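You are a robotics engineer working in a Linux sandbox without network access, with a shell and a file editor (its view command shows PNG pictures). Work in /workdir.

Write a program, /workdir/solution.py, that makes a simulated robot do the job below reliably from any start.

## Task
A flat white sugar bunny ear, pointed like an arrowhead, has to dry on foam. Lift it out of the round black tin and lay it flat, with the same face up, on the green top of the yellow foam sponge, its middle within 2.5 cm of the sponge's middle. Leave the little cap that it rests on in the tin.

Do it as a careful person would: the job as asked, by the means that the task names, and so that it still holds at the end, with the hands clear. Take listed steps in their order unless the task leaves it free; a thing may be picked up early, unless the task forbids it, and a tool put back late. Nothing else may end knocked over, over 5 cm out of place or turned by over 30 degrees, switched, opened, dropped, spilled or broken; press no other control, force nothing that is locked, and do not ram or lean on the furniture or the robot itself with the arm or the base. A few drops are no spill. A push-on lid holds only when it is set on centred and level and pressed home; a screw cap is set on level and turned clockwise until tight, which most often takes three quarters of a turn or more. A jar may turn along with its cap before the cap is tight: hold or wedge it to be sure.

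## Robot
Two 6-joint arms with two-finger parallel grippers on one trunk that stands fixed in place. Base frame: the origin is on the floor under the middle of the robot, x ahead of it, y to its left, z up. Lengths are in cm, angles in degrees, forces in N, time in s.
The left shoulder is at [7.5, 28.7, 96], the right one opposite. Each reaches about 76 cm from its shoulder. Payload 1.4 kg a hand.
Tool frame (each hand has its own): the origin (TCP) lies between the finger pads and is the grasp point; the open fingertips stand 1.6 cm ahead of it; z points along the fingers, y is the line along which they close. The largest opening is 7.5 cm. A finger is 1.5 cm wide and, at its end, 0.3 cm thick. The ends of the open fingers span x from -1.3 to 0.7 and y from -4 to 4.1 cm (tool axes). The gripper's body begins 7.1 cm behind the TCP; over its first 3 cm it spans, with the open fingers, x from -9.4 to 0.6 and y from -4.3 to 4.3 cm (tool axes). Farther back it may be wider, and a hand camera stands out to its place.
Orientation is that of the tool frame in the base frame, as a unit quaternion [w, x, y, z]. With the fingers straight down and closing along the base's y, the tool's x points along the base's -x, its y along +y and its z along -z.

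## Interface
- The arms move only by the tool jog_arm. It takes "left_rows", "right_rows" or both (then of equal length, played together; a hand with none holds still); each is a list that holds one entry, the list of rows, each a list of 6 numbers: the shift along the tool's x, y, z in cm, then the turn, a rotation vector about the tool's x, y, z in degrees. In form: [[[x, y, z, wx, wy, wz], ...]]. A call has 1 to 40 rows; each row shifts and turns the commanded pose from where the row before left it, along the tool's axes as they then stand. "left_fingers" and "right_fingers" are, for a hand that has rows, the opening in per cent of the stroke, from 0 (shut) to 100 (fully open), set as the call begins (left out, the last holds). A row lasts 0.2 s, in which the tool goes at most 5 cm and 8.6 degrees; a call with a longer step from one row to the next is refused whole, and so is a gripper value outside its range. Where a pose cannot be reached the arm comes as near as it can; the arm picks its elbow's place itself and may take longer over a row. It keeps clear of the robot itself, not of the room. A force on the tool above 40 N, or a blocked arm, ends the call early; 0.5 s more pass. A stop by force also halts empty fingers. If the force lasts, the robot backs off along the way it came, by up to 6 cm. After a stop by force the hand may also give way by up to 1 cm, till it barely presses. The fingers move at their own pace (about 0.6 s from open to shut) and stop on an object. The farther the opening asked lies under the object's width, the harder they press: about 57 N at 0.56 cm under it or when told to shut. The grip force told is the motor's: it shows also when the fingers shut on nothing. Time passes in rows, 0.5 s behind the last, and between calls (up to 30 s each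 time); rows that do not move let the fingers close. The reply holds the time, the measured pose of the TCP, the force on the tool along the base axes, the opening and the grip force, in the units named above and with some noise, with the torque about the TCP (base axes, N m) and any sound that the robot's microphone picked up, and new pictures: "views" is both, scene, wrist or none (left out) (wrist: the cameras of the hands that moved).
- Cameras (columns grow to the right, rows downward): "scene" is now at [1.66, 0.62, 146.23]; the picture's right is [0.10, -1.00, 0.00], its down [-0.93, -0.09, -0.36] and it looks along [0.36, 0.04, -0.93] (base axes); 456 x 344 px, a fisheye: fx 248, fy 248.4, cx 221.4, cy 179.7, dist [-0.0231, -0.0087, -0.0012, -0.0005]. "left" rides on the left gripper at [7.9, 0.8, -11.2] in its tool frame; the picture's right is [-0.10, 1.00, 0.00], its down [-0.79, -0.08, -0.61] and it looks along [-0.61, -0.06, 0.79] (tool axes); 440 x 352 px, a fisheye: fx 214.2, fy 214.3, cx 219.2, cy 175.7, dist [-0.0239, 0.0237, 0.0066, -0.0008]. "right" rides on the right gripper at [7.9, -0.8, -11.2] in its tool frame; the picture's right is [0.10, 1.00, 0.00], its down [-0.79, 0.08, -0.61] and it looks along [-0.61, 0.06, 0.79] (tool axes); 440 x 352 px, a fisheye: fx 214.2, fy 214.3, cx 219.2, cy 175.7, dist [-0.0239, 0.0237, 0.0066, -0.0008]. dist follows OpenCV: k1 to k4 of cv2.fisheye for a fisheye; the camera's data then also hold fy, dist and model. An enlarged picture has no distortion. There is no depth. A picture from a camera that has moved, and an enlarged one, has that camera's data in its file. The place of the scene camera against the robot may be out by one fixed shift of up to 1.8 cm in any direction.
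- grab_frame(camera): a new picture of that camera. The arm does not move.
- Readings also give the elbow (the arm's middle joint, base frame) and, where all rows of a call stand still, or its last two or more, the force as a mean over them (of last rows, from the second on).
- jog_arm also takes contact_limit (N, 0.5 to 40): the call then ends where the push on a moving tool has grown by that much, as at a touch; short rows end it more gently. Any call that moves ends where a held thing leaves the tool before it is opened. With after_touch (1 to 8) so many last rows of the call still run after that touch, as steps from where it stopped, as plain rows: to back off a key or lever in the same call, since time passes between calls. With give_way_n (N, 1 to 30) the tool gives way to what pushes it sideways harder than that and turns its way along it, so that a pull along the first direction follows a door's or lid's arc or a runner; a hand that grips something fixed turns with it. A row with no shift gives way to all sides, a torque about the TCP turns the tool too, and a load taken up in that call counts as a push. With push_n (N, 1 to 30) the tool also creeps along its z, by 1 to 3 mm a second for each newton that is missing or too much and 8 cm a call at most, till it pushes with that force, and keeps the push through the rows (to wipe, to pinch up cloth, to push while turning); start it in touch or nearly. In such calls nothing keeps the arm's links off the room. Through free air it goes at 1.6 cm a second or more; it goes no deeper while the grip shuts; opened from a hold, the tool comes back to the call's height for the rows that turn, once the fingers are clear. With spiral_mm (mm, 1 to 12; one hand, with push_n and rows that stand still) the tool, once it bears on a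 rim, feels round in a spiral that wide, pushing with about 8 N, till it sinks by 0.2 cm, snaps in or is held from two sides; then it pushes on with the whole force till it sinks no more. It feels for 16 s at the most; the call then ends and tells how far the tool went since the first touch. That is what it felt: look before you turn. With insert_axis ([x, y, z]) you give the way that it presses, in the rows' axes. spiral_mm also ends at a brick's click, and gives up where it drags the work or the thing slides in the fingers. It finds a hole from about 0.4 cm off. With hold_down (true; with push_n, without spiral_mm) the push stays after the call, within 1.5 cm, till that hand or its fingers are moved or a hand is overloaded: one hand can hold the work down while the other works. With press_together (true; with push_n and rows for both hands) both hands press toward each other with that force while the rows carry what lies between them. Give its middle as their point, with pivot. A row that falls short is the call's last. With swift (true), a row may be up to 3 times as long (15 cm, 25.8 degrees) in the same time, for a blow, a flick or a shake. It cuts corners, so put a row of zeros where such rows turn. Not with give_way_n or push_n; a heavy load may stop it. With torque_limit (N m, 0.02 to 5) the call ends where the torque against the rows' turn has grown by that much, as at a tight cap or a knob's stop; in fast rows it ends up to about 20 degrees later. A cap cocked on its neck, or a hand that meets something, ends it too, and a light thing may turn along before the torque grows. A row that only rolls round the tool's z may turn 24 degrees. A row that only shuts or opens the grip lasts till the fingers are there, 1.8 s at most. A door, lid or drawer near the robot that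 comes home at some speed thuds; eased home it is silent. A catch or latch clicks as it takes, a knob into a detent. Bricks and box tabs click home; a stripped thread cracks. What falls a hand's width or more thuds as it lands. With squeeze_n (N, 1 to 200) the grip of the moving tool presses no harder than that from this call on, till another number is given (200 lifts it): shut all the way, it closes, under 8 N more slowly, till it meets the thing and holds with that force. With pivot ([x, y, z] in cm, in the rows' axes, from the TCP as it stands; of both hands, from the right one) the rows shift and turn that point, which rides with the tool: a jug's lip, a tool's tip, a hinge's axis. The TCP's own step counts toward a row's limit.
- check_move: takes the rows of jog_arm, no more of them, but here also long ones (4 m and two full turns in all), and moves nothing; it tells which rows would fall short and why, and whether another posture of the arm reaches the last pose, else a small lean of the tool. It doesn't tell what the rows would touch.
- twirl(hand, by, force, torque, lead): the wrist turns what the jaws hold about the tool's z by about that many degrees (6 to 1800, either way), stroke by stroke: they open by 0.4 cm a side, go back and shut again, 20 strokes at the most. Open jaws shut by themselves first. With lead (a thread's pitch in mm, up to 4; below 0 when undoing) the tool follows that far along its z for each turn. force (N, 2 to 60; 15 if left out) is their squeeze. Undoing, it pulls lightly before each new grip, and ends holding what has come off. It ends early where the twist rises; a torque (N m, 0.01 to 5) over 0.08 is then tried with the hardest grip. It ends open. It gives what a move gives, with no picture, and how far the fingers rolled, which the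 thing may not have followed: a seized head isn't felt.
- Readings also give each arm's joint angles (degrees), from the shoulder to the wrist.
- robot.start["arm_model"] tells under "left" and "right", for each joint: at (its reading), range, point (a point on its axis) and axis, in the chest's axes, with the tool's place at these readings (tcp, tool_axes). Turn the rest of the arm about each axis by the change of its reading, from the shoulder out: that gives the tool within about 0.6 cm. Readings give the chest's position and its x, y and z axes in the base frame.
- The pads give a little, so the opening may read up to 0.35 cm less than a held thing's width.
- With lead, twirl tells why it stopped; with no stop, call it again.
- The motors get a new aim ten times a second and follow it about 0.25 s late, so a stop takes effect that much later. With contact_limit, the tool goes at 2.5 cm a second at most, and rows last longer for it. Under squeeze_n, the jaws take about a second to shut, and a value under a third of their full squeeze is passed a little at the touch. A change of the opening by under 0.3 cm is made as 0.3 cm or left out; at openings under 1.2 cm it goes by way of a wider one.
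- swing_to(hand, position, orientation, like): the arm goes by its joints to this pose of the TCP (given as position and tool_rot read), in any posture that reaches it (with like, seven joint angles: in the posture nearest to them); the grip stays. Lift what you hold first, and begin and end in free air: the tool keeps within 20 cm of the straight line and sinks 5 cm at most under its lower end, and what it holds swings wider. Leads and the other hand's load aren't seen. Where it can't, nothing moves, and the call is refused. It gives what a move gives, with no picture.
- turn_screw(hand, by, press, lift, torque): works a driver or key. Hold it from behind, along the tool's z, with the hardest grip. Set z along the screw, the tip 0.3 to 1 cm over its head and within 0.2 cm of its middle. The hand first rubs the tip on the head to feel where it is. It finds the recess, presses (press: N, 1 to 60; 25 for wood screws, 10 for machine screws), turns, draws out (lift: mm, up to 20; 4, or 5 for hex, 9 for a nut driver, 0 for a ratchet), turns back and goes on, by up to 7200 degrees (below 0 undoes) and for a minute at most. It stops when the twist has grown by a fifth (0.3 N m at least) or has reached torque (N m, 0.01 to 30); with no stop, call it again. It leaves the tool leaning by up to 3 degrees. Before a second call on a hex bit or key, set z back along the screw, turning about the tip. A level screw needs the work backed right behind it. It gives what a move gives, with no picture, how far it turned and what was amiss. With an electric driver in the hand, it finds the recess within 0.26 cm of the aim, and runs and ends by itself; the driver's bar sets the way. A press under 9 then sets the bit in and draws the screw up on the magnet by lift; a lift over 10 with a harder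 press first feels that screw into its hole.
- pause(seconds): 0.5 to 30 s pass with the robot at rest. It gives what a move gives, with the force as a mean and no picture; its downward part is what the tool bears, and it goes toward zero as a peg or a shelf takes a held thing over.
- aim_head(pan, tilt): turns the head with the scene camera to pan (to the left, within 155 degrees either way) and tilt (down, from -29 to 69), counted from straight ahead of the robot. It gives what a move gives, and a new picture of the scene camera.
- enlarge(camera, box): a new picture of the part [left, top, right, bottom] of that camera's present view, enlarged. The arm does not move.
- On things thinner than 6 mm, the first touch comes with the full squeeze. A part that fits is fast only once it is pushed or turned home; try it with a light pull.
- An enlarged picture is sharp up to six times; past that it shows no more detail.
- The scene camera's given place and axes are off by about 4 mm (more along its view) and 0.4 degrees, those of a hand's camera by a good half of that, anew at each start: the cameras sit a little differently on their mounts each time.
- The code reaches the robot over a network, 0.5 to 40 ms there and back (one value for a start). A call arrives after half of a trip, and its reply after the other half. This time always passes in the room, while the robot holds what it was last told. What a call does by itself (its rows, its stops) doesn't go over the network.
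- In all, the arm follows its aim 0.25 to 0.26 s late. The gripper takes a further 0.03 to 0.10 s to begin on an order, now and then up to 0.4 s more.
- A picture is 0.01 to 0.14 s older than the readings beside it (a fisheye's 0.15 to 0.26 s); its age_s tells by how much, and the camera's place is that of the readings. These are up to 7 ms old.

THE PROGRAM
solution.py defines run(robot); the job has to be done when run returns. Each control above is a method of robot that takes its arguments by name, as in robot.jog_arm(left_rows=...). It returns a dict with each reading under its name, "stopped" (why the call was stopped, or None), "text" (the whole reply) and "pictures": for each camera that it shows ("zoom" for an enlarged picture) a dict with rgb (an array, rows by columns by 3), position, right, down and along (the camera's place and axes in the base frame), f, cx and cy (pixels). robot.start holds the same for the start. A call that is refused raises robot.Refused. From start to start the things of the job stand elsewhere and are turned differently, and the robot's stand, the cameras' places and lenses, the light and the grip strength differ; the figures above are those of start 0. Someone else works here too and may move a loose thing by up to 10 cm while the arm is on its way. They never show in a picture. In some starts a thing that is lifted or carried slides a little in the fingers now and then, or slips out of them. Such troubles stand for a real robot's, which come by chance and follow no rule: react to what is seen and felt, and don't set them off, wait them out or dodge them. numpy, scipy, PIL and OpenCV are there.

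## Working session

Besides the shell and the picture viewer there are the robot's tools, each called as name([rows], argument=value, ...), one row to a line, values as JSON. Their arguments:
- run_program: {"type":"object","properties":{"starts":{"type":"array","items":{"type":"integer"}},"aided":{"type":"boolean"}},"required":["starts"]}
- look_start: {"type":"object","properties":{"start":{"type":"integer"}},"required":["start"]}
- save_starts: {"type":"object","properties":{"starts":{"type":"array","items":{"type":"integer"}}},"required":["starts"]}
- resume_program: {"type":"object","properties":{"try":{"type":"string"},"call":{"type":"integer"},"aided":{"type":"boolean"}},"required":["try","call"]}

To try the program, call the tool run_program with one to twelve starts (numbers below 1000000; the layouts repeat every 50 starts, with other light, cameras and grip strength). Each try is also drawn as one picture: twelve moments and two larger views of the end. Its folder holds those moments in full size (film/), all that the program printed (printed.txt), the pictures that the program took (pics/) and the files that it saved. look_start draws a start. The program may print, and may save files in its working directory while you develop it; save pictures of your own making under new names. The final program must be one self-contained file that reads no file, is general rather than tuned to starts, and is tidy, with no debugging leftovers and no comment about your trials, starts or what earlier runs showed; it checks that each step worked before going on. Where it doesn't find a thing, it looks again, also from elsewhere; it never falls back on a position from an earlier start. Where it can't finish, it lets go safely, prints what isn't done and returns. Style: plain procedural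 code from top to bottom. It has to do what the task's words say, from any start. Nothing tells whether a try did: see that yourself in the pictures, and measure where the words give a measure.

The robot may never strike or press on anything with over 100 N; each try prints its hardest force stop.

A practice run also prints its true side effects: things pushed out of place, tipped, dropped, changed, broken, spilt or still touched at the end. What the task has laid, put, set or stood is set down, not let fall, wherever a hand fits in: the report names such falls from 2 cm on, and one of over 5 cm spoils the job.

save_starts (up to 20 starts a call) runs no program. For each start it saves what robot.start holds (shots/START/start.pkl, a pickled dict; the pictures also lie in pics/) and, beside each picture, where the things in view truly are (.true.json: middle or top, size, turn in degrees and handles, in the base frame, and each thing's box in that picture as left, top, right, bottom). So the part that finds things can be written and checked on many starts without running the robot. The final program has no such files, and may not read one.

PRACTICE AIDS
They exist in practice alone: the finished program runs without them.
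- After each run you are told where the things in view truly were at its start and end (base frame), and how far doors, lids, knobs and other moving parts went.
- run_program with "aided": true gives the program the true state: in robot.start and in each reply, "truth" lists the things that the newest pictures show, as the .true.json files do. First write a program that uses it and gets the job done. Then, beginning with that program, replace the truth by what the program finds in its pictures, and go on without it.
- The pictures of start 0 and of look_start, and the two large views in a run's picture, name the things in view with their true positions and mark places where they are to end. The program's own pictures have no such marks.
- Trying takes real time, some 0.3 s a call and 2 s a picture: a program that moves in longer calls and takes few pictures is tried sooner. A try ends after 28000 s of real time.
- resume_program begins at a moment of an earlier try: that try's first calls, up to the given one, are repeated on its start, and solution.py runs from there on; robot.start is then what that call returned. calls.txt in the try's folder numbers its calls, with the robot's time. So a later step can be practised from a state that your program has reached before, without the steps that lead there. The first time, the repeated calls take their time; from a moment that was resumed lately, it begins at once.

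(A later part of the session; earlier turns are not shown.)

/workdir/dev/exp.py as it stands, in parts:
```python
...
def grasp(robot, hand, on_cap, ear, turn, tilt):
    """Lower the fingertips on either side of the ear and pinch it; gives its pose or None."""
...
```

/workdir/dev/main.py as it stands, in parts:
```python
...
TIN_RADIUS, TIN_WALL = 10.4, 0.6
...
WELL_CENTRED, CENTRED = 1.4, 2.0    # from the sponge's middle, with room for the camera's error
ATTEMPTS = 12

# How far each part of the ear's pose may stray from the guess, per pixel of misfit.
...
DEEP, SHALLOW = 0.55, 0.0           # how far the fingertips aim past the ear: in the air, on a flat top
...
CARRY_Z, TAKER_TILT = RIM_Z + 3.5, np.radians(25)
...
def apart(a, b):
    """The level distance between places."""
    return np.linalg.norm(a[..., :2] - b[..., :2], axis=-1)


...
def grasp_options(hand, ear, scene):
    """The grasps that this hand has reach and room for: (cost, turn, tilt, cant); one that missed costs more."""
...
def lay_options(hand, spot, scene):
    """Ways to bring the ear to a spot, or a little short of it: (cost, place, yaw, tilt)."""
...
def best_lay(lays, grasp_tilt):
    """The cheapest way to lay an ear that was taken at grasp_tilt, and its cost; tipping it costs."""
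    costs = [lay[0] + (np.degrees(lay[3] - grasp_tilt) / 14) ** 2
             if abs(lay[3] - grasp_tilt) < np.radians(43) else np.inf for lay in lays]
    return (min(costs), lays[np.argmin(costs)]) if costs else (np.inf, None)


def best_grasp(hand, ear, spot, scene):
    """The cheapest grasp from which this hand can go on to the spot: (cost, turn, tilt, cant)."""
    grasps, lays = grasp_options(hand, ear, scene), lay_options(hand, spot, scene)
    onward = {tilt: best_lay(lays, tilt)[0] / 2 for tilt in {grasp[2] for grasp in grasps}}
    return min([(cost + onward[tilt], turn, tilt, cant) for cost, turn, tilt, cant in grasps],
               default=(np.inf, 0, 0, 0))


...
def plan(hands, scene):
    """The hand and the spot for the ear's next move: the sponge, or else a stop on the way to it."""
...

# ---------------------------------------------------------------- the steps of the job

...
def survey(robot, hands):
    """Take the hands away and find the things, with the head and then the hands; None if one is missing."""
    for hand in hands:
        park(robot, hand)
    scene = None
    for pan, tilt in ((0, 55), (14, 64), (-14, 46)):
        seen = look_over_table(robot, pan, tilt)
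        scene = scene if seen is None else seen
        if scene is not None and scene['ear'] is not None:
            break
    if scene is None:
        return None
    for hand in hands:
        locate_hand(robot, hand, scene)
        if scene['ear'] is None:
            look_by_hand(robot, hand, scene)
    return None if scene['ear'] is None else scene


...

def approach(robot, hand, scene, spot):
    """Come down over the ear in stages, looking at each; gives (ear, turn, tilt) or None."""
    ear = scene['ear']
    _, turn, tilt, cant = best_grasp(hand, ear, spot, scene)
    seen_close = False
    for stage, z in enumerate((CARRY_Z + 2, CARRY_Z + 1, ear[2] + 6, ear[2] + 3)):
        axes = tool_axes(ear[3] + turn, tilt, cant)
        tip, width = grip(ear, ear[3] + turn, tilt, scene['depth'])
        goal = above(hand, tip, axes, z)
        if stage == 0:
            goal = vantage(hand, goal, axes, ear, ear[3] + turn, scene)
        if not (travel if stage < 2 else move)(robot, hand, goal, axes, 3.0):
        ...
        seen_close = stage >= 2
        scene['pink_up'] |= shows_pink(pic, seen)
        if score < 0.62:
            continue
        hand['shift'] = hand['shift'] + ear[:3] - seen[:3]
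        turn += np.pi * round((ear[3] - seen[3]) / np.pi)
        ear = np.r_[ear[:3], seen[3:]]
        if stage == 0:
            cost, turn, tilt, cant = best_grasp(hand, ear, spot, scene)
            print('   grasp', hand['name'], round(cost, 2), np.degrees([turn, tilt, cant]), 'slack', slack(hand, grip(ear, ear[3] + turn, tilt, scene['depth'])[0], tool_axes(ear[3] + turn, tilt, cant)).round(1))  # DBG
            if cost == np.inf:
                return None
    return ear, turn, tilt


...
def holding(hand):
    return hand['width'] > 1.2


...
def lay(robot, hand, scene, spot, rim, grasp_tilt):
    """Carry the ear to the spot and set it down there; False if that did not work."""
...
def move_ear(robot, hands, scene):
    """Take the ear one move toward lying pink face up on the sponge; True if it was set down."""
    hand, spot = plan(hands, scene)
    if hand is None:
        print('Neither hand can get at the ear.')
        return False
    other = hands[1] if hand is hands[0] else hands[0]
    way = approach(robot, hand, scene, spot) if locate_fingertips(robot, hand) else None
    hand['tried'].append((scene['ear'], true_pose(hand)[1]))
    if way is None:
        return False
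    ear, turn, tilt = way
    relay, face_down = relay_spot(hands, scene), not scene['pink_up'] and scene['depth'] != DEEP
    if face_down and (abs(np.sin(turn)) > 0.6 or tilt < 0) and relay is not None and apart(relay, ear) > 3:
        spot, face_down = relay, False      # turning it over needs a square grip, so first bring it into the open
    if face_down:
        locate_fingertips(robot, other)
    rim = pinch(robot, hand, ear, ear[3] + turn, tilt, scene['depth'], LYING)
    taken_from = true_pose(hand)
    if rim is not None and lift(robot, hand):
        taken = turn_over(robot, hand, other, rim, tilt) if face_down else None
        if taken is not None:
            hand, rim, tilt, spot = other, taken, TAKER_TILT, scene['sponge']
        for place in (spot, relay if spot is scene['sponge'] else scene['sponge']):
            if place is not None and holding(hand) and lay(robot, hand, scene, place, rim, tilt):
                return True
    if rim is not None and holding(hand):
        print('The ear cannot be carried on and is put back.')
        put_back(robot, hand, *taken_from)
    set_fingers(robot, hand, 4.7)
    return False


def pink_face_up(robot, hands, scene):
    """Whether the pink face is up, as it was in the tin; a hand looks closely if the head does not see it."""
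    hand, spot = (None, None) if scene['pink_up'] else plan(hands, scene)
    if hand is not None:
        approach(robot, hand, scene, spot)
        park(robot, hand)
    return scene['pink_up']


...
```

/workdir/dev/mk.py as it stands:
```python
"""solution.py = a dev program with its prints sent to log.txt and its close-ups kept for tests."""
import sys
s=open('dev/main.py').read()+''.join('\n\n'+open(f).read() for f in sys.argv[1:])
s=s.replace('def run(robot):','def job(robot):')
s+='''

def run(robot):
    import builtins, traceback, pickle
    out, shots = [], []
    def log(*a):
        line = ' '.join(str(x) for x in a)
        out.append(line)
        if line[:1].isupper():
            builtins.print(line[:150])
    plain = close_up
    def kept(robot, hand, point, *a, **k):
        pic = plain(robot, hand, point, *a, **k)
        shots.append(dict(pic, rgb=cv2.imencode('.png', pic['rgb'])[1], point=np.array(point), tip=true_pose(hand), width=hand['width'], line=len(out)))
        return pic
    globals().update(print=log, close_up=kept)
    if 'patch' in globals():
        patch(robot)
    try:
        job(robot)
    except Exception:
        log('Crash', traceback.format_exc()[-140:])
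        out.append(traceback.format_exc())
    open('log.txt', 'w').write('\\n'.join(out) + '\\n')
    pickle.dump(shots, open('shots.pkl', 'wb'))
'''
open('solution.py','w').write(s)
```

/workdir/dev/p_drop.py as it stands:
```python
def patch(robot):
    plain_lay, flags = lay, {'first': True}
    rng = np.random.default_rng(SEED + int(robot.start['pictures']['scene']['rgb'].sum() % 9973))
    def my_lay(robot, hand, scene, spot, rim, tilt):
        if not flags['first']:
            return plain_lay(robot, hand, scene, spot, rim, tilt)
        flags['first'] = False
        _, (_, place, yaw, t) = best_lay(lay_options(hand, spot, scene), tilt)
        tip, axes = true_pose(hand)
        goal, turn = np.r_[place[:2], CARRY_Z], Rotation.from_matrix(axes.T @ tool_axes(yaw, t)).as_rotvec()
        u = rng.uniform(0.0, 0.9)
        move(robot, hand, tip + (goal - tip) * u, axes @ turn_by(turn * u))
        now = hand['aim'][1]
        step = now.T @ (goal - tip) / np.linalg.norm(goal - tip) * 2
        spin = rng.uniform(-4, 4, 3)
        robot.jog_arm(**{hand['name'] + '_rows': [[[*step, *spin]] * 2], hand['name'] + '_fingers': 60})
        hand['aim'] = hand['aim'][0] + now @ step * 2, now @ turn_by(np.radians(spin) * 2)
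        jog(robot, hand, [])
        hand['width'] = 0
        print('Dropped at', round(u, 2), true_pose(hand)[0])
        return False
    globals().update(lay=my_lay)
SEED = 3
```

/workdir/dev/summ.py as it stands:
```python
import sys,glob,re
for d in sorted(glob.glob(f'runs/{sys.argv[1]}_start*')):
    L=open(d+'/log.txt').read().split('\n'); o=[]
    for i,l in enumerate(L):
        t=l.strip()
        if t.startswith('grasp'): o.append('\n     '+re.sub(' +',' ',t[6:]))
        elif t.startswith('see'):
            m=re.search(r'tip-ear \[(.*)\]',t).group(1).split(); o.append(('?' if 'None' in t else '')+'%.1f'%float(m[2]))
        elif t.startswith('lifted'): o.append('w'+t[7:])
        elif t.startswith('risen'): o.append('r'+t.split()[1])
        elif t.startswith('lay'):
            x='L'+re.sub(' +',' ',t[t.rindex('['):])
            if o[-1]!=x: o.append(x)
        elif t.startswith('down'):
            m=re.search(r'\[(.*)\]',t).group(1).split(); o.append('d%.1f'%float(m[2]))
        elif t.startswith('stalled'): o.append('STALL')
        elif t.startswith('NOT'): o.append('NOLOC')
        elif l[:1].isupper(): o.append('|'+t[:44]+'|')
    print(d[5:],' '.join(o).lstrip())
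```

run_program(starts=[1857,1907,1957,2007,1841,1891,1941,1991,1844,1894,1944,1994])

```text
start 1857: the program ran to its end; ended at 70 s after 58 calls; force stops 0; side effects: none; picture: runs/080_start1857/film.png
truly, at the start (base frame, cm): sugar bunny ear middle [51.0, -12.9, 77.7], turned 0.0 degrees; sponge middle [59.5, 20.4, 77.6]; cake tin middle [51.0, -12.9, 79.7], turned -90.0 degrees; lid middle [51.0, -12.9, 76.9], turned -90.0 degrees
truly, at the end (base frame, cm): sugar bunny ear middle [59.6, 20.3, 79.4], turned 82.0 degrees; sponge middle [59.3, 20.6, 77.6]
truly, parts that move: golden syrup bottle flip lid turns from 0 (shut) to 150 (open) degrees: -0 at the start, -0 to -0 on the way, -0 at the end
Done: the ear lies pink face up on the sponge, 0.5 cm from its middle.

start 1907: the program ran to its end; ended at 77 s after 56 calls; force stops 0; side effects: none; picture: runs/080_start1907/film.png
truly, at the start (base frame, cm): sugar bunny ear middle [51.0, -12.9, 77.7], turned 0.0 degrees; sponge middle [59.5, 20.4, 77.6]; cake tin middle [51.0, -12.9, 79.7], turned -90.0 degrees; lid middle [51.0, -12.9, 76.9], turned -90.0 degrees
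truly, at the end (base frame, cm): sugar bunny ear middle [59.7, 20.3, 79.4], turned 81.0 degrees; sponge middle [59.5, 20.4, 77.6]
truly, parts that move: golden syrup bottle flip lid turns from 0 (shut) to 150 (open) degrees: -0 at the start, -0 to -0 on the way, -0 at the end
Done: the ear lies pink face up on the sponge, 0.6 cm from its middle.

start 1957: the program ran to its end; ended at 74 s after 57 calls; force stops 0; side effects: none; picture: runs/080_start1957/film.png
truly, at the start (base frame, cm): sugar bunny ear middle [51.0, -12.9, 77.7], turned 0.0 degrees; sponge middle [59.5, 20.4, 77.6]; cake tin middle [51.0, -12.9, 79.7], turned -90.0 degrees; lid middle [51.0, -12.9, 76.9], turned -90.0 degrees
truly, at the end (base frame, cm): sugar bunny ear middle [59.6, 20.1, 79.4], turned 79.0 degrees; sponge middle [59.5, 20.4, 77.6]
truly, parts that move: golden syrup bottle flip lid turns from 0 (shut) to 150 (open) degrees: -0 at the start, -0 to -0 on the way, -0 at the end
Done: the ear lies pink face up on the sponge, 0.5 cm from its middle.

start 2007: the program ran to its end; ended at 77 s after 61 calls; force stops 0; side effects: none; picture: runs/080_start2007/film.png
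truly, at the start (base frame, cm): sugar bunny ear middle [51.0, -12.9, 77.7], turned 0.0 degrees; sponge middle [59.5, 20.4, 77.6]; cake tin middle [51.0, -12.9, 79.7], turned -90.0 degrees; lid middle [51.0, -12.9, 76.9], turned -90.0 degrees
truly, at the end (base frame, cm): sugar bunny ear middle [59.1, 20.1, 79.4], turned 70.0 degrees; sponge middle [59.5, 20.4, 77.6]
truly, parts that move: golden syrup bottle flip lid turns from 0 (shut) to 150 (open) degrees: -0 at the start, -0 to -0 on the way, -0 at the end
Done: the ear lies pink face up on the sponge, 0.2 cm from its middle.

start 1841: the program ran to its end; ended at 128 s after 99 calls; force stops 0; side effects: none; picture: runs/080_start1841/film.png
truly, at the start (base frame, cm): sugar bunny ear middle [61.0, -17.0, 77.7], turned 0.0 degrees; sponge middle [67.5, 10.5, 77.6]; cake tin middle [61.0, -17.0, 79.7], turned -90.0 degrees
truly, at the end (base frame, cm): sugar bunny ear middle [67.7, 10.5, 79.4], turned -15.0 degrees; sponge middle [67.5, 10.5, 77.6]
truly, parts that move: golden syrup bottle flip lid turns from 0 (shut) to 150 (open) degrees: -0 at the start, -0 to -0 on the way, -0 at the end
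Done: the ear lies pink face up on the sponge, 0.6 cm from its middle.

start 1891: the program ran to its end; ended at 69 s after 50 calls; force stops 0; side effects: none; picture: runs/080_start1891/film.png
truly, at the start (base frame, cm): sugar bunny ear middle [61.0, -17.0, 77.7], turned 0.0 degrees; sponge middle [67.5, 10.5, 77.6]; cake tin middle [61.0, -17.0, 79.7], turned -90.0 degrees
truly, at the end (base frame, cm): sugar bunny ear middle [66.7, 10.4, 79.5], turned -47.0 degrees; sponge middle [67.5, 10.5, 77.6]
truly, parts that move: golden syrup bottle flip lid turns from 0 (shut) to 150 (open) degrees: -0 at the start, -0 to -0 on the way, -0 at the end
Done: the ear lies pink face up on the sponge, 0.4 cm from its middle.

start 1941: the program ran to its end; ended at 88 s after 64 calls; force stops 0; side effects: none; picture: runs/080_start1941/film.png
truly, at the start (base frame, cm): sponge middle [67.5, 10.5, 77.6]
truly, at the end (base frame, cm): sugar bunny ear middle [66.7, 10.3, 79.4], turned -49.0 degrees; sponge middle [67.4, 10.4, 77.6]
truly, parts that move: golden syrup bottle flip lid turns from 0 (shut) to 150 (open) degrees: -0 at the start, -0 to -0 on the way, -0 at the end
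Done: the ear lies pink face up on the sponge, 0.3 cm from its middle.

start 1991: the program ran to its end; ended at 68 s after 50 calls; force stops 0; side effects: none; picture: runs/080_start1991/film.png
truly, at the start (base frame, cm): sponge middle [67.5, 10.5, 77.6]
truly, at the end (base frame, cm): sugar bunny ear middle [66.6, 10.3, 79.4], turned -44.0 degrees; sponge middle [67.4, 10.5, 77.6]
truly, parts that move: golden syrup bottle flip lid turns from 0 (shut) to 150 (open) degrees: -0 at the start, -0 to -0 on the way, -0 at the end
Done: the ear lies pink face up on the sponge, 0.4 cm from its middle.

start 1844: the program ran to its end; ended at 124 s after 97 calls; force stops 0; side effects: none; picture: runs/080_start1844/film.png
truly, at the start (base frame, cm): sugar bunny ear middle [55.3, -17.0, 77.7], turned 0.0 degrees; sponge middle [61.6, 20.1, 77.6]; cake tin middle [55.3, -17.0, 79.7], turned -90.0 degrees; lid middle [55.3, -17.0, 76.9], turned -90.0 degrees
truly, at the end (base frame, cm): sugar bunny ear middle [61.8, 20.1, 79.4], turned -9.0 degrees; sponge middle [61.6, 20.1, 77.6]
truly, parts that move: golden syrup bottle flip lid turns from 0 (shut) to 150 (open) degrees: -0 at the start, -0 to -0 on the way, -0 at the end
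Done: the ear lies pink face up on the sponge, 0.6 cm from its middle.

start 1894: the program ran to its end; ended at 217 s after 144 calls; force stops 0; side effects: none; picture: runs/080_start1894/film.png
truly, at the start (base frame, cm): sugar bunny ear middle [55.3, -17.0, 77.7], turned 0.0 degrees; sponge middle [61.6, 20.1, 77.6]; cake tin middle [55.3, -17.0, 79.7], turned -90.0 degrees; lid middle [55.3, -17.0, 76.9], turned -90.0 degrees
truly, at the end (base frame, cm): sugar bunny ear middle [55.3, -17.0, 77.7], turned 0.0 degrees; sponge middle [61.6, 20.1, 77.6]
truly, parts that move: golden syrup bottle flip lid turns from 0 (shut) to 150 (open) degrees: -0 at the start, -0 to -0 on the way, -0 at the end
Not done: the ear has not been laid face up on the middle of the sponge.

start 1944: the program ran to its end; ended at 136 s after 98 calls; force stops 0; side effects: none; picture: runs/080_start1944/film.png
truly, at the start (base frame, cm): sugar bunny ear middle [55.3, -17.0, 77.7], turned 0.0 degrees; sponge middle [61.6, 20.1, 77.6]; cake tin middle [55.3, -17.0, 79.7], turned -90.0 degrees
truly, at the end (base frame, cm): sugar bunny ear middle [61.5, 20.1, 79.4], turned 170.0 degrees; sponge middle [61.3, 20.1, 77.6]
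truly, parts that move: golden syrup bottle flip lid turns from 0 (shut) to 150 (open) degrees: -0 at the start, -0 to -0 on the way, -0 at the end
Done: the ear lies pink face up on the sponge, 0.4 cm from its middle.

start 1994: the program ran to its end; ended at 143 s after 104 calls; force stops 0; side effects: none; picture: runs/080_start1994/film.png
truly, at the start (base frame, cm): sugar bunny ear middle [55.3, -17.0, 77.7], turned 0.0 degrees; sponge middle [61.6, 20.1, 77.6]; cake tin middle [55.3, -17.0, 79.7], turned -90.0 degrees
truly, at the end (base frame, cm): sugar bunny ear middle [61.5, 20.0, 79.4], turned 168.0 degrees; sponge middle [61.6, 20.1, 77.6]
truly, parts that move: golden syrup bottle flip lid turns from 0 (shut) to 150 (open) degrees: -0 at the start, -0 to -0 on the way, -0 at the end
Done: the ear lies pink face up on the sponge, 0.2 cm from its middle.
```

```bash
cd /workdir; python dev/summ.py 080 | cut -c1-260; sed -n 1,40p runs/080_start1894/log.txt | cut -c1-160; grep -E "plan|lay |beside|share|sponge " runs/080_start1941/log.txt runs/080_start1994/log.txt runs/080_start1944/log.txt| cut -c6-150
```

```text
080_start1841 right 3.24 [ 90. 20. -10.] slack 2.3 1.0 0.2 -0.6 -0.6 w3.36 r3.36 L[36.14 23. ] d2.0 d1.2 d0.6 d0.5 
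     left 2.94 [ 0. 20. 0.] slack 7.2 1.3 1.1 0.6 0.1 0.1 0.1 0.1 w2.06 r2.06 L[-18.18 44. ] d2.6 d1.3 d0.9 d0.5 |Done: the ear lies pink face up on the spong|
080_start1844 right 1.36 [90. 20. -5.] slack 6.7 1.0 -0.1 -0.6 -0.8 w3.38 r3.38 L[37.49 23. ] d2.0 d1.2 d0.8 d0.4 
     left 1.53 [ 0. 17.5 0. ] slack 7.6 1.5 0.5 0.2 0.2 0.2 0.1 w2.06 r2.06 L[-11.5 26. ] d2.4 d1.4 d0.9 d0.5 |Done: the ear lies pink face up on the spong|
080_start1857 left 9.25 [270. 32.5 10. ] slack 1.7 0.8 ?-0.6 ?-0.6 ?-0.4 ?-0.7 ?-0.7 ?-0.8 w3.36 r3.36 L[-9.43 32. ] d2.5 d1.8 d1.2 d0.7 d0.4 |Done: the ear lies pink face up on the spong|
080_start1891 right 14.53 [ 90. 22.5 -10. ] slack 2.7 0.6 0.1 -0.6 -0.6 w3.37 r3.37 L[33.55 62. ] d1.9 d1.2 d0.6 |Done: the ear lies pink face up on the spong|
080_start1894 right inf [74. 0. 0.] slack 0.7 
     right inf [74. 0. 0.] slack 0.8 
     right inf [74. 0. 0.] slack 0.8 
     right inf [74. 0. 0.] slack 0.8 
     right inf [74. 0. 0.] slack 0.8 
     right inf [74. 0. 0.] slack 0.8 
     right inf [74. 0. 0.] slack 0.8 
     right inf [74. 0. 0.] slack 0.9 
     right inf [74. 0. 0.] slack 0.9 
     right inf [74. 0. 0.] slack 0.9 
     right inf [74. 0. 0.] slack 0.9 
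     right inf [74. 2.5 -5. ] slack 3.0 |Not done: the ear has not been laid face up |
080_start1907 left 9.81 [270. 30. 10.] slack 1.3 0.9 ?-0.1 ?0.1 ?0.1 ?-0.5 ?-0.7 w3.34 r3.34 L[-9.37 32. ] d2.5 d1.4 d0.9 d0.6 d0.4 |Done: the ear lies pink face up on the spong|
080_start1941 right 14.61 [ 90. 22.5 -10. ] slack 2.5 0.7 0.3 -0.5 -0.6 w3.32 r3.32 L[33.64 62. ] d2.0 d1.0 d0.8 d0.6 d0.6 
     left 10.27 [ 0. 45. 0.] slack 1.9 |Done: the ear lies pink face up on the spong|
080_start1944 right 1.25 [270. 17.5 0. ] slack 2.8 0.7 0.1 -0.7 -0.6 w3.4 r3.41 L[37.03 20. ] L[37.03 17. ] d2.2 d1.3 d0.7 d0.3 
     left 1.99 [180. 20. 0.] slack 7.6 1.3 0.5 0.1 0.2 0.2 0.1 w2.06 r2.06 L[-9.06 26. ] d2.6 d1.4 d1.0 d0.6 d0.4 |Done: the ear lies pink face up on the spong|
080_start1957 left 10.03 [270. 30. 10.] slack 1.3 0.9 ?-0.5 0.4 0.3 ?-0.5 ?-0.6 w3.37 r3.37 L[-10.85 32. ] d2.0 d2.1 d1.8 d1.0 d0.6 d0.3 |Done: the ear lies pink face up on the spong|
080_start1991 right 13.72 [ 90. 25. -10.] slack 2.8 0.9 0.5 -0.5 -0.6 w3.36 r3.36 L[33.11 62. ] d2.0 d1.0 d0.4 |Done: the ear lies pink face up on the spong|
080_start1994 right 1.18 [270. 15. 0.] slack 3.0 0.9 0.7 0.5 0.1 -0.1 -0.3 -0.7 -1.0 w3.4 r3.4 L[40.37 17. ] d2.1 d1.3 d0.6 d0.5 
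     left 1.13 [180. 15. 0.] slack 8.9 1.4 0.5 0.1 0.1 0.1 w2.07 r2.07 L[-9.94 23. ] d1.9 d1.5 d0.9 d0.6 d0.3 |Done: the ear lies pink face up on the spong|
080_start2007 left 10.7 [278. 30. 10.] slack 1.4 1.1 ?-0.5 0.2 ?-0.2 ?-0.3 ?-0.4 ?-0.3 ?-0.6 ?-0.6 w3.3 r3.3 L[-10.16 32. ] d2.5 d1.5 d0.8 d0.5 |Done: the ear lies pink face up on the spong|
      parked True [ 0.09 -0.15  0.34]
      parked True [ 0.05 -0.03 -0.11]
      tin score 0.53 0.2
      ear scores [0.38 0.5  0.29 1.   1.   0.  ]
      pink 0.055 False
   scene tin [ 54.56 -16.04  83.5 ] sponge [60.79 20.81 79.2   1.66] ear [ 54.89 -16.04  77.5    6.25   0.     0.  ] True
      located left 301 [-1.1   0.63  0.16] [ 0.79 -0.06  0.49] tip [26.01 46.66 99.81]
      located right 215 [ 0.94  1.13 -1.24] [-2.94  3.22  1.58] tip [ 27.53 -43.33  98.93]
   plan [60.79 20.81 79.2   1.66] [  inf 11.63]
      tips right 0 68 [ 0.98 -0.15  1.1 ]
      arrived [ 0.06 -0.19  0.44]
      located right 80 [ 0.44  0.59 -0.85] [-1.91  2.9   2.33] tip [ 54.6  -17.52  89.82]
   approach 89.0 [ 54.83 -15.88  77.29   6.28   0.     0.01] 1.0
      pink 0.148 False
   grasp right inf [74.  0.  0.] slack 0.7
      parked True [0.18 0.06 0.36]
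      parked True [-0.13  0.19  0.39]
      tin score 0.53 0.22
      ear scores [0.39 0.49 0.38 0.99 0.99 0.  ]
      pink 0.054 False
   scene tin [ 54.68 -15.8   83.5 ] sponge [60.78 20.87 79.2   1.66] ear [ 54.94 -15.89  77.5    6.26   0.     0.  ] True
      located left 299 [-1.15  0.74  0.21] [ 0.8  -0.07  0.31] tip [26.82 46.04 99.68]
      located right 248 [ 1.09  1.26 -1.27] [-3.03  3.33  1.4 ] tip [ 27.78 -45.1   99.02]
   plan [60.78 20.87 79.2   1.66] [ inf 14.1]
      arrived [ 0.03 -0.22  0.17]
      located right 168 [ 1.02 -0.46 -0.73] [-1.83  3.37 -0.34] tip [ 50.84 -18.79  89.77]
   approach 89.0 [ 55.05 -16.02  77.22   6.29   0.     0.  ] 1.0
      pink 0.225 False
   grasp right inf [74.  0.  0.] slack 0.8
      parked True [ 0.14 -0.02  0.27]
      parked True [ 0.07 -0.05  0.26]
      tin score 0.53 0.22
      ear scores [0.38 0.5  0.   1.   1.   0.  ]
      pink 0.055 False
   scene tin [ 54.68 -15.8   83.5 ] sponge [60.78 20.88 79.2   1.66] ear [ 54.94 -15.88  77.5    6.26   0.     0.  ] True
      located left 301 [-1.21  0.71  0.21] [ 0.83 -0.14  0.32] tip [26.87 46.01 99.73]
      located right 264 [ 1.17  1.21 -1.23] [-2.86  3.38  1.41] tip [ 27.3  -43.98  98.98]
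   plan [60.78 20.88 79.2   1.66] [  inf 15.91]
      arrived [ 0.13 -0.2   0.41]
      located right 99 [ 0.51  0.78 -0.89] [-1.81  3.09  1.96] tip [ 54.57 -17.29  89.75]
080_start1941/log.txt:   scene tin [ 59.36 -17.6   83.5 ] sponge [65.78  9.78 79.2   2.8 ] ear [ 59.62 -17.6   77.5    6.24   0.     0.  ] False
080_start1941/log.txt:   plan [65.78  9.78 79.2   2.8 ] [  inf 11.35]
080_start1941/log.txt:   lay 22.76 [65.28  9.45 79.2 ] [33.64 62.  ]
080_start1941/log.txt:   beside [-2.77 -7.51  0.  ] 2.4 3.0
080_start1941/log.txt:      share 0.91 None
080_start1941/log.txt:      sponge [65.78  9.78 79.2   2.8 ] w 3.32
080_start1941/log.txt:   lay 22.06 [65.28  9.45 79.2 ] [33.64 62.  ]
080_start1941/log.txt:      sponge None w 3.32
080_start1941/log.txt:   scene tin [ 59.36 -17.84  83.5 ] sponge [65.85  9.61 79.2   2.8 ] ear [65.55  9.5  79.2   5.43  0.    0.  ] False
080_start1941/log.txt:   plan [65.85  9.61 79.2   2.8 ] [9.89  inf]
080_start1994/log.txt:   scene tin [ 55.64 -16.88  83.5 ] sponge [61.79 20.26 79.2   1.66] ear [ 55.89 -16.76  77.5    6.24   0.     0.  ] True
080_start1994/log.txt:   plan [61.79 20.26 79.2   1.66] [inf inf]
080_start1994/log.txt:   plan [40.88 -0.32 76.  ] [ inf 31.3]
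080_start1994/log.txt:   lay 0.16 [40.88 -0.32 76.  ] [40.37 17.  ]
080_start1994/log.txt:   beside [0. 0. 0.] 6.9 6.9
080_start1994/log.txt:   lay 0.15 [40.88 -0.32 76.  ] [40.37 17.  ]
080_start1994/log.txt:   scene tin [ 55.64 -16.88  83.5 ] sponge [61.8  20.23 79.2   1.66] ear [40.74 -0.47 76.    2.33  0.    0.  ] True
080_start1994/log.txt:   plan [61.8  20.23 79.2   1.66] [1.17  inf]
080_start1994/log.txt:   lay 1.31 [61.8  20.23 79.2 ] [-9.94 23.  ]
080_start1994/log.txt:   beside [-5.12 -5.27  0.  ] 13.5 13.5
080_start1994/log.txt:      share 1.0 [61.68 20.32 79.2   1.67]
080_start1994/log.txt:      sponge [61.8  20.23 79.2   1.66] w 2.07
080_start1994/log.txt:   lay 1.35 [61.8  20.23 79.2 ] [-9.94 23.  ]
080_start1994/log.txt:      share 0.91 [61.75 20.33 79.2   1.68]
080_start1994/log.txt:      sponge [61.8  20.23 79.2   1.66] w 2.07
080_start1994/log.txt:   scene tin [ 55.64 -16.88  83.5 ] sponge [61.85 20.26 79.2   1.66] ear [62.06 20.29 79.2   2.93  0.    0.  ] True
080_start1944/log.txt:   scene tin [ 55.04 -16.4   83.5 ] sponge [61.38 21.27 79.2   1.67] ear [ 55.4  -16.25  77.5    6.27   0.     0.  ] True
080_start1944/log.txt:   plan [61.38 21.27 79.2   1.67] [inf inf]
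080_start1944/log.txt:   plan [42.8  -2.24 76.  ] [  inf 31.52]
080_start1944/log.txt:   lay 0.36 [42.8  -2.24 76.  ] [37.03 20.  ]
080_start1944/log.txt:   beside [0. 0. 0.] 3.8 3.8
080_start1944/log.txt:   lay 0.36 [42.8  -2.24 76.  ] [37.03 17.  ]
080_start1944/log.txt:   scene tin [ 54.92 -16.52  83.5 ] sponge [61.36 21.17 79.2   1.67] ear [42.73 -2.24 76.    2.34  0.    0.  ] True
080_start1944/log.txt:   plan [61.36 21.17 79.2   1.67] [2.1 inf]
080_start1944/log.txt:   lay 1.05 [61.36 21.17 79.2 ] [-9.06 26.  ]
080_start1944/log.txt:   beside [-5.4 -8.   0. ] 12.8 12.8
080_start1944/log.txt:      share 1.0 [61.13 21.15 79.2   1.68]
080_start1944/log.txt:      sponge [61.36 21.17 79.2   1.67] w 2.06
080_start1944/log.txt:   lay 1.05 [61.36 21.17 79.2 ] [-9.06 26.  ]
080_start1944/log.txt:      share 0.96 [61.11 21.31 79.2   1.7 ]
080_start1944/log.txt:      sponge [61.36 21.17 79.2   1.67] w 2.06
080_start1944/log.txt:   scene tin [ 54.92 -16.52  83.5 ] sponge [61.06 21.25 79.2   1.64] ear [61.51 21.3  79.2   2.93  0.    0.  ] True
```

```bash
cd /workdir; python - <<'EOF'
s=open('dev/main.py').read()
old=s[s.index("def best_grasp"):s.index("# ---------------------------------------------------------------- the steps of the job")]
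new='''def best_grasp(hand, ear, scene):
    """This hand's cheapest grasp, counting the way on to the sponge or else to the relay: (cost, turn, tilt, cant)."""
    grasps, lays = grasp_options(hand, ear, scene), lay_options(hand, scene['sponge'], scene)
    detour = np.inf if scene['relay'] is None or apart(scene['relay'], ear) < 3 else DETOUR
    onward = {tilt: min(best_lay(lays, tilt)[0] / 2, detour) for tilt in {grasp[2] for grasp in grasps}}
    return min([(cost + onward[tilt], turn, tilt, cant) for cost, turn, tilt, cant in grasps],
               default=(np.inf, 0, 0, 0))


def best_hand(hands, scene):
    """The hand for the ear's next move, or None."""
    costs = [best_grasp(hand, scene['ear'], scene)[0] for hand in hands]
    print('   plan', scene['relay'], np.array(costs))  # DBG
    return hands[np.argmin(costs)] if min(costs) < np.inf else None


def relay_spot(hands, scene):
    """A bare spot on the table where one hand can leave the ear for the other, or None."""
    spots = [spot for spot in scene['bare'] if apart(spot, scene['tin']) > TIN_RADIUS + 6
             and apart(spot, scene['sponge']) > 11]
    return min(spots, default=None, key=lambda spot: max(apart(spot, hand['pivot']) for hand in hands)
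               + 0.2 * apart(spot, scene['ear']))


'''
s=s.replace(old,new)
def rep(a,b):
    global s
    assert s.count(a)==1,(a,s.count(a))
    s=s.replace(a,b)
rep("    return None if scene['ear'] is None else scene\n","    return None if scene['ear'] is None else dict(scene, relay=relay_spot(hands, scene))\n")
rep("def approach(robot, hand, scene, spot):","def approach(robot, hand, scene):")
rep("    _, turn, tilt, cant = best_grasp(hand, ear, spot, scene)","    _, turn, tilt, cant = best_grasp(hand, ear, scene)")
rep("cost, turn, tilt, cant = best_grasp(hand, ear, spot, scene)","cost, turn, tilt, cant = best_grasp(hand, ear, scene)")
rep("    hand, spot = plan(hands, scene)\n    if hand is None:","    hand = best_hand(hands, scene)\n    if hand is None:")
rep("way = approach(robot, hand, scene, spot) if","way = approach(robot, hand, scene) if")
rep("""    relay, face_down = relay_spot(hands, scene), not scene['pink_up'] and scene['depth'] != DEEP
    if face_down and (abs(np.sin(turn)) > 0.6 or tilt < 0) and relay is not None and apart(relay, ear) > 3:
        spot, face_down = relay, False      # turning it over needs a square grip, so first bring it into the open
""","""    spots = [spot for spot in (scene['sponge'], scene['relay']) if spot is not None]
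    face_down = not scene['pink_up'] and scene['depth'] != DEEP
    if face_down and (abs(np.sin(turn)) > 0.6 or tilt < 0) and len(spots) > 1 and apart(spots[1], ear) > 3:
        spots, face_down = spots[::-1], False   # turning it over needs a square grip, so first bring it into the open
""")
rep("""            hand, rim, tilt, spot = other, taken, TAKER_TILT, scene['sponge']
        for place in (spot, relay if spot is scene['sponge'] else scene['sponge']):
            if place is not None and holding(hand) and lay(robot, hand, scene, place, rim, tilt):
""","""            hand, rim, tilt = other, taken, TAKER_TILT
        for spot in spots:
            if holding(hand) and lay(robot, hand, scene, spot, rim, tilt):
""")
rep("""    hand, spot = (None, None) if scene['pink_up'] else plan(hands, scene)
    if hand is not None:
        approach(robot, hand, scene, spot)
""","""    hand = None if scene['pink_up'] else best_hand(hands, scene)
    if hand is not None:
        approach(robot, hand, scene)
""")
rep("ATTEMPTS = 12\n","ATTEMPTS, DETOUR = 12, 30             # a detour is the cost of passing the ear on by way of the table\n")
open('dev/main.py','w').write(s)
EOF
grep -n "plan(\|relay" dev/main.py; sed -n '/^def move_ear/,$p' dev/main.py; awk 'length>120' dev/main.py | grep -v DBG
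```

```text
707:    """This hand's cheapest grasp, counting the way on to the sponge or else to the relay: (cost, turn, tilt, cant)."""
709:    detour = np.inf if scene['relay'] is None or apart(scene['relay'], ear) < 3 else DETOUR
718:    print('   plan', scene['relay'], np.array(costs))  # DBG
722:def relay_spot(hands, scene):
797:    return None if scene['ear'] is None else dict(scene, relay=relay_spot(hands, scene))
1074:    spots = [spot for spot in (scene['sponge'], scene['relay']) if spot is not None]
def move_ear(robot, hands, scene):
    """Take the ear one move toward lying pink face up on the sponge; True if it was set down."""
    hand = best_hand(hands, scene)
    if hand is None:
        print('Neither hand can get at the ear.')
        return False
    other = hands[1] if hand is hands[0] else hands[0]
    way = approach(robot, hand, scene) if locate_fingertips(robot, hand) else None
    hand['tried'].append((scene['ear'], true_pose(hand)[1]))
    if way is None:
        return False
    ear, turn, tilt = way
    spots = [spot for spot in (scene['sponge'], scene['relay']) if spot is not None]
    face_down = not scene['pink_up'] and scene['depth'] != DEEP
    if face_down and (abs(np.sin(turn)) > 0.6 or tilt < 0) and len(spots) > 1 and apart(spots[1], ear) > 3:
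        spots, face_down = spots[::-1], False   # turning it over needs a square grip, so first bring it into the open
    if face_down:
        locate_fingertips(robot, other)
    rim = pinch(robot, hand, ear, ear[3] + turn, tilt, scene['depth'], LYING)
    taken_from = true_pose(hand)
    if rim is not None and lift(robot, hand):
        taken = turn_over(robot, hand, other, rim, tilt) if face_down else None
        if taken is not None:
            hand, rim, tilt = other, taken, TAKER_TILT
        for spot in spots:
            if holding(hand) and lay(robot, hand, scene, spot, rim, tilt):
                return True
    if rim is not None and holding(hand):
        print('The ear cannot be carried on and is put back.')
        put_back(robot, hand, *taken_from)
    set_fingers(robot, hand, 4.7)
    return False


def pink_face_up(robot, hands, scene):
    """Whether the pink face is up, as it was in the tin; a hand looks closely if the head does not see it."""
    hand = None if scene['pink_up'] else best_hand(hands, scene)
    if hand is not None:
        approach(robot, hand, scene)
        park(robot, hand)
    return scene['pink_up']


def run(robot):
    hands = [new_hand(robot.start, name) for name in ('left', 'right')]
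    just_laid, laid_at, near_enough = False, None, WELL_CENTRED
    for attempts_left in range(ATTEMPTS, -1, -1):
        scene = survey(robot, hands)
        if scene is None:
            print('Not done: the ear, the tin or the sponge could not be found.')
            return
        if just_laid:
            laid_at = scene['ear']
        laid = laid_at is not None and apart(laid_at, scene['ear']) < 0.4       # set down, and not fallen since
        off_middle = apart(scene['ear'], scene['sponge'])
        if laid and off_middle < near_enough and pink_face_up(robot, hands, scene):
            print('Done: the ear lies pink face up on the sponge, %.1f cm from its middle.' % off_middle)
            if scene['cap'] is None:
                print('Not confirmed: the cap could not be seen in the tin.')
            return
        if laid and off_middle < CENTRED:       # one more try to better it
            near_enough = CENTRED
        if attempts_left == 0 or sum(hand['bumps'] for hand in hands) > 3:    # more bumps would shove things about
            break
        just_laid = move_ear(robot, hands, scene)
    print('Not done: the ear has not been laid face up on the middle of the sponge.')
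```

```bash
cd /workdir; python dev/mk.py
```

```text
(no output)
```

run_program(starts=[1894,2094,2144,2194,2141,2191,2107,2157,2132,2148,2131,2149])

```text
start 1894: the program ran to its end; ended at 143 s after 110 calls; force stops 0; side effects: none; picture: runs/081_start1894/film.png
truly, at the start (base frame, cm): sugar bunny ear middle [55.3, -17.0, 77.7], turned 0.0 degrees; sponge middle [61.6, 20.1, 77.6]; cake tin middle [55.3, -17.0, 79.7], turned -90.0 degrees; lid middle [55.3, -17.0, 76.9], turned -90.0 degrees
truly, at the end (base frame, cm): sugar bunny ear middle [61.4, 20.1, 79.4], turned -7.0 degrees; sponge middle [61.6, 20.1, 77.6]
truly, parts that move: golden syrup bottle flip lid turns from 0 (shut) to 150 (open) degrees: -0 at the start, -0 to -0 on the way, -0 at the end
Done: the ear lies pink face up on the sponge, 0.2 cm from its middle.

start 2094: the program ran to its end; ended at 122 s after 97 calls; force stops 0; side effects: none; picture: runs/081_start2094/film.png
truly, at the start (base frame, cm): sugar bunny ear middle [55.3, -17.0, 77.7], turned 0.0 degrees; sponge middle [61.6, 20.1, 77.6]; cake tin middle [55.3, -17.0, 79.7], turned -90.0 degrees
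truly, at the end (base frame, cm): sugar bunny ear middle [61.6, 20.1, 79.4], turned -9.0 degrees; sponge middle [61.6, 20.1, 77.6]
truly, parts that move: golden syrup bottle flip lid turns from 0 (shut) to 150 (open) degrees: -0 at the start, -0 to -0 on the way, -0 at the end
Done: the ear lies pink face up on the sponge, 0.3 cm from its middle.

start 2144: the program ran to its end; ended at 131 s after 103 calls; force stops 0; side effects: none; picture: runs/081_start2144/film.png
truly, at the start (base frame, cm): sugar bunny ear middle [55.3, -17.0, 77.7], turned 0.0 degrees; sponge middle [61.6, 20.1, 77.6]; cake tin middle [55.3, -17.0, 79.7], turned -90.0 degrees
truly, at the end (base frame, cm): sugar bunny ear middle [61.7, 20.0, 79.4], turned -10.0 degrees; sponge middle [61.6, 20.1, 77.6]
truly, parts that move: golden syrup bottle flip lid turns from 0 (shut) to 150 (open) degrees: -0 at the start, -0 to -0 on the way, -0 at the end
Done: the ear lies pink face up on the sponge, 0.5 cm from its middle.

start 2194: the program ran to its end; ended at 88 s after 62 calls; force stops 0; side effects: none; picture: runs/081_start2194/film.png
truly, at the start (base frame, cm): sponge middle [61.6, 20.1, 77.6]; cake tin middle [55.3, -17.0, 79.7], turned -90.0 degrees
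truly, at the end (base frame, cm): sugar bunny ear middle [60.6, 19.3, 79.4], turned -42.0 degrees; sponge middle [61.5, 20.0, 77.6]
truly, parts that move: golden syrup bottle flip lid turns from 0 (shut) to 150 (open) degrees: -0 at the start, -0 to -0 on the way, -0 at the end
Done: the ear lies pink face up on the sponge, 0.8 cm from its middle.

start 2141: the program ran to its end; ended at 74 s after 57 calls; force stops 0; side effects: none; picture: runs/081_start2141/film.png
truly, at the start (base frame, cm): sugar bunny ear middle [61.0, -17.0, 77.7], turned 0.0 degrees; sponge middle [67.5, 10.5, 77.6]; cake tin middle [61.0, -17.0, 79.7], turned -90.0 degrees
truly, at the end (base frame, cm): sugar bunny ear middle [66.5, 10.2, 79.4], turned -46.0 degrees; sponge middle [67.4, 10.5, 77.6]
truly, parts that move: golden syrup bottle flip lid turns from 0 (shut) to 150 (open) degrees: -0 at the start, -0 to -0 on the way, -0 at the end
Done: the ear lies pink face up on the sponge, 0.6 cm from its middle.

start 2191: the program ran to its end; ended at 68 s after 53 calls; force stops 0; side effects: none; picture: runs/081_start2191/film.png
truly, at the start (base frame, cm): sponge middle [67.5, 10.5, 77.6]
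truly, at the end (base frame, cm): sugar bunny ear middle [66.3, 10.2, 79.4], turned -49.0 degrees; sponge middle [67.3, 10.4, 77.6]
truly, parts that move: golden syrup bottle flip lid turns from 0 (shut) to 150 (open) degrees: -0 at the start, -0 to -0 on the way, -0 at the end
Done: the ear lies pink face up on the sponge, 0.6 cm from its middle.

start 2107: the program ran to its end; ended at 72 s after 58 calls; force stops 0; side effects: none; picture: runs/081_start2107/film.png
truly, at the start (base frame, cm): sugar bunny ear middle [51.0, -12.9, 77.7], turned 0.0 degrees; sponge middle [59.5, 20.4, 77.6]; cake tin middle [51.0, -12.9, 79.7], turned -90.0 degrees; lid middle [51.0, -12.9, 76.9], turned -90.0 degrees; ramekin middle [67.5, -10.4, 78.3], turned -90.0 degrees
truly, at the end (base frame, cm): sugar bunny ear middle [59.4, 20.2, 79.4], turned 82.0 degrees; sponge middle [59.4, 20.4, 77.6]
truly, parts that move: golden syrup bottle flip lid turns from 0 (shut) to 150 (open) degrees: -0 at the start, -0 to -0 on the way, -0 at the end
Done: the ear lies pink face up on the sponge, 0.3 cm from its middle.

start 2157: the program ran to its end; ended at 72 s after 55 calls; force stops 0; side effects: none; picture: runs/081_start2157/film.png
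truly, at the start (base frame, cm): sugar bunny ear middle [51.0, -12.9, 77.7], turned 0.0 degrees; sponge middle [59.5, 20.4, 77.6]; cake tin middle [51.0, -12.9, 79.7], turned -90.0 degrees; lid middle [51.0, -12.9, 76.9], turned -90.0 degrees
truly, at the end (base frame, cm): sugar bunny ear middle [59.5, 20.3, 79.4], turned 80.0 degrees; sponge middle [59.5, 20.4, 77.6]
truly, parts that move: golden syrup bottle flip lid turns from 0 (shut) to 150 (open) degrees: -0 at the start, -0 to -0 on the way, -0 at the end
Done: the ear lies pink face up on the sponge, 0.3 cm from its middle.

start 2132: the program ran to its end; ended at 70 s after 52 calls; force stops 0; side effects: none; picture: runs/081_start2132/film.png
truly, at the start (base frame, cm): sugar bunny ear middle [51.0, -15.8, 77.7], turned 0.0 degrees; sponge middle [58.2, 17.9, 77.6]; cake tin middle [51.0, -15.8, 79.7], turned -90.0 degrees; lid middle [51.0, -15.8, 76.9], turned -90.0 degrees
truly, at the end (base frame, cm): sugar bunny ear middle [58.1, 17.7, 79.4], turned -46.0 degrees; sponge middle [58.0, 17.7, 77.6]; cake tin middle [51.0, -15.8, 79.7], turned -90.0 degrees
truly, parts that move: golden syrup bottle flip lid turns from 0 (shut) to 150 (open) degrees: -0 at the start, -0 to -0 on the way, -0 at the end
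Done: the ear lies pink face up on the sponge, 0.4 cm from its middle.

start 2148: the program ran to its end; ended at 77 s after 59 calls; force stops 0; side effects: none; picture: runs/081_start2148/film.png
truly, at the start (base frame, cm): sugar bunny ear middle [53.4, -7.0, 77.7], turned 0.0 degrees; sponge middle [56.5, 25.4, 77.6]; cake tin middle [53.4, -7.0, 79.7], turned -90.0 degrees; ramekin middle [69.9, -4.5, 78.3], turned -90.0 degrees
truly, at the end (base frame, cm): sugar bunny ear middle [56.4, 25.3, 79.4], turned 77.0 degrees; sponge middle [56.5, 25.4, 77.6]
truly, parts that move: golden syrup bottle flip lid turns from 0 (shut) to 150 (open) degrees: -0 at the start, -0 to -0 on the way, -0 at the end
Done: the ear lies pink face up on the sponge, 0.2 cm from its middle.

start 2131: the program ran to its end; ended at 72 s after 53 calls; force stops 0; side effects: none; picture: runs/081_start2131/film.png
truly, at the start (base frame, cm): sponge middle [59.8, 14.2, 77.6]; cake tin middle [51.0, -16.4, 79.7], turned -90.0 degrees
truly, at the end (base frame, cm): sugar bunny ear middle [59.7, 14.1, 79.4], turned -47.0 degrees; sponge middle [59.6, 14.0, 77.6]; cake tin middle [51.0, -16.4, 79.7], turned -90.0 degrees; lid middle [50.3, -16.5, 76.9], turned -92.0 degrees
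truly, parts that move: golden syrup bottle flip lid turns from 0 (shut) to 150 (open) degrees: -0 at the start, -0 to -0 on the way, -0 at the end
Done: the ear lies pink face up on the sponge, 0.5 cm from its middle.

start 2149: the program ran to its end; ended at 72 s after 55 calls; force stops 0; side effects: none; picture: runs/081_start2149/film.png
truly, at the start (base frame, cm): sugar bunny ear middle [55.8, -12.0, 77.7], turned 0.0 degrees; sponge middle [53.2, 17.9, 77.6]; cake tin middle [55.8, -12.0, 79.7], turned -90.0 degrees
truly, at the end (base frame, cm): sugar bunny ear middle [53.2, 17.9, 79.4], turned -43.0 degrees; sponge middle [53.2, 17.9, 77.6]
truly, parts that move: golden syrup bottle flip lid turns from 0 (shut) to 150 (open) degrees: -0 at the start, -0 to -0 on the way, -0 at the end
Done: the ear lies pink face up on the sponge, 0.3 cm from its middle.
```

```bash
cd /workdir; cp dev/main.py dev/main_v12.py; python dev/mk.py dev/p_drop.py
```

```text
(no output)
```

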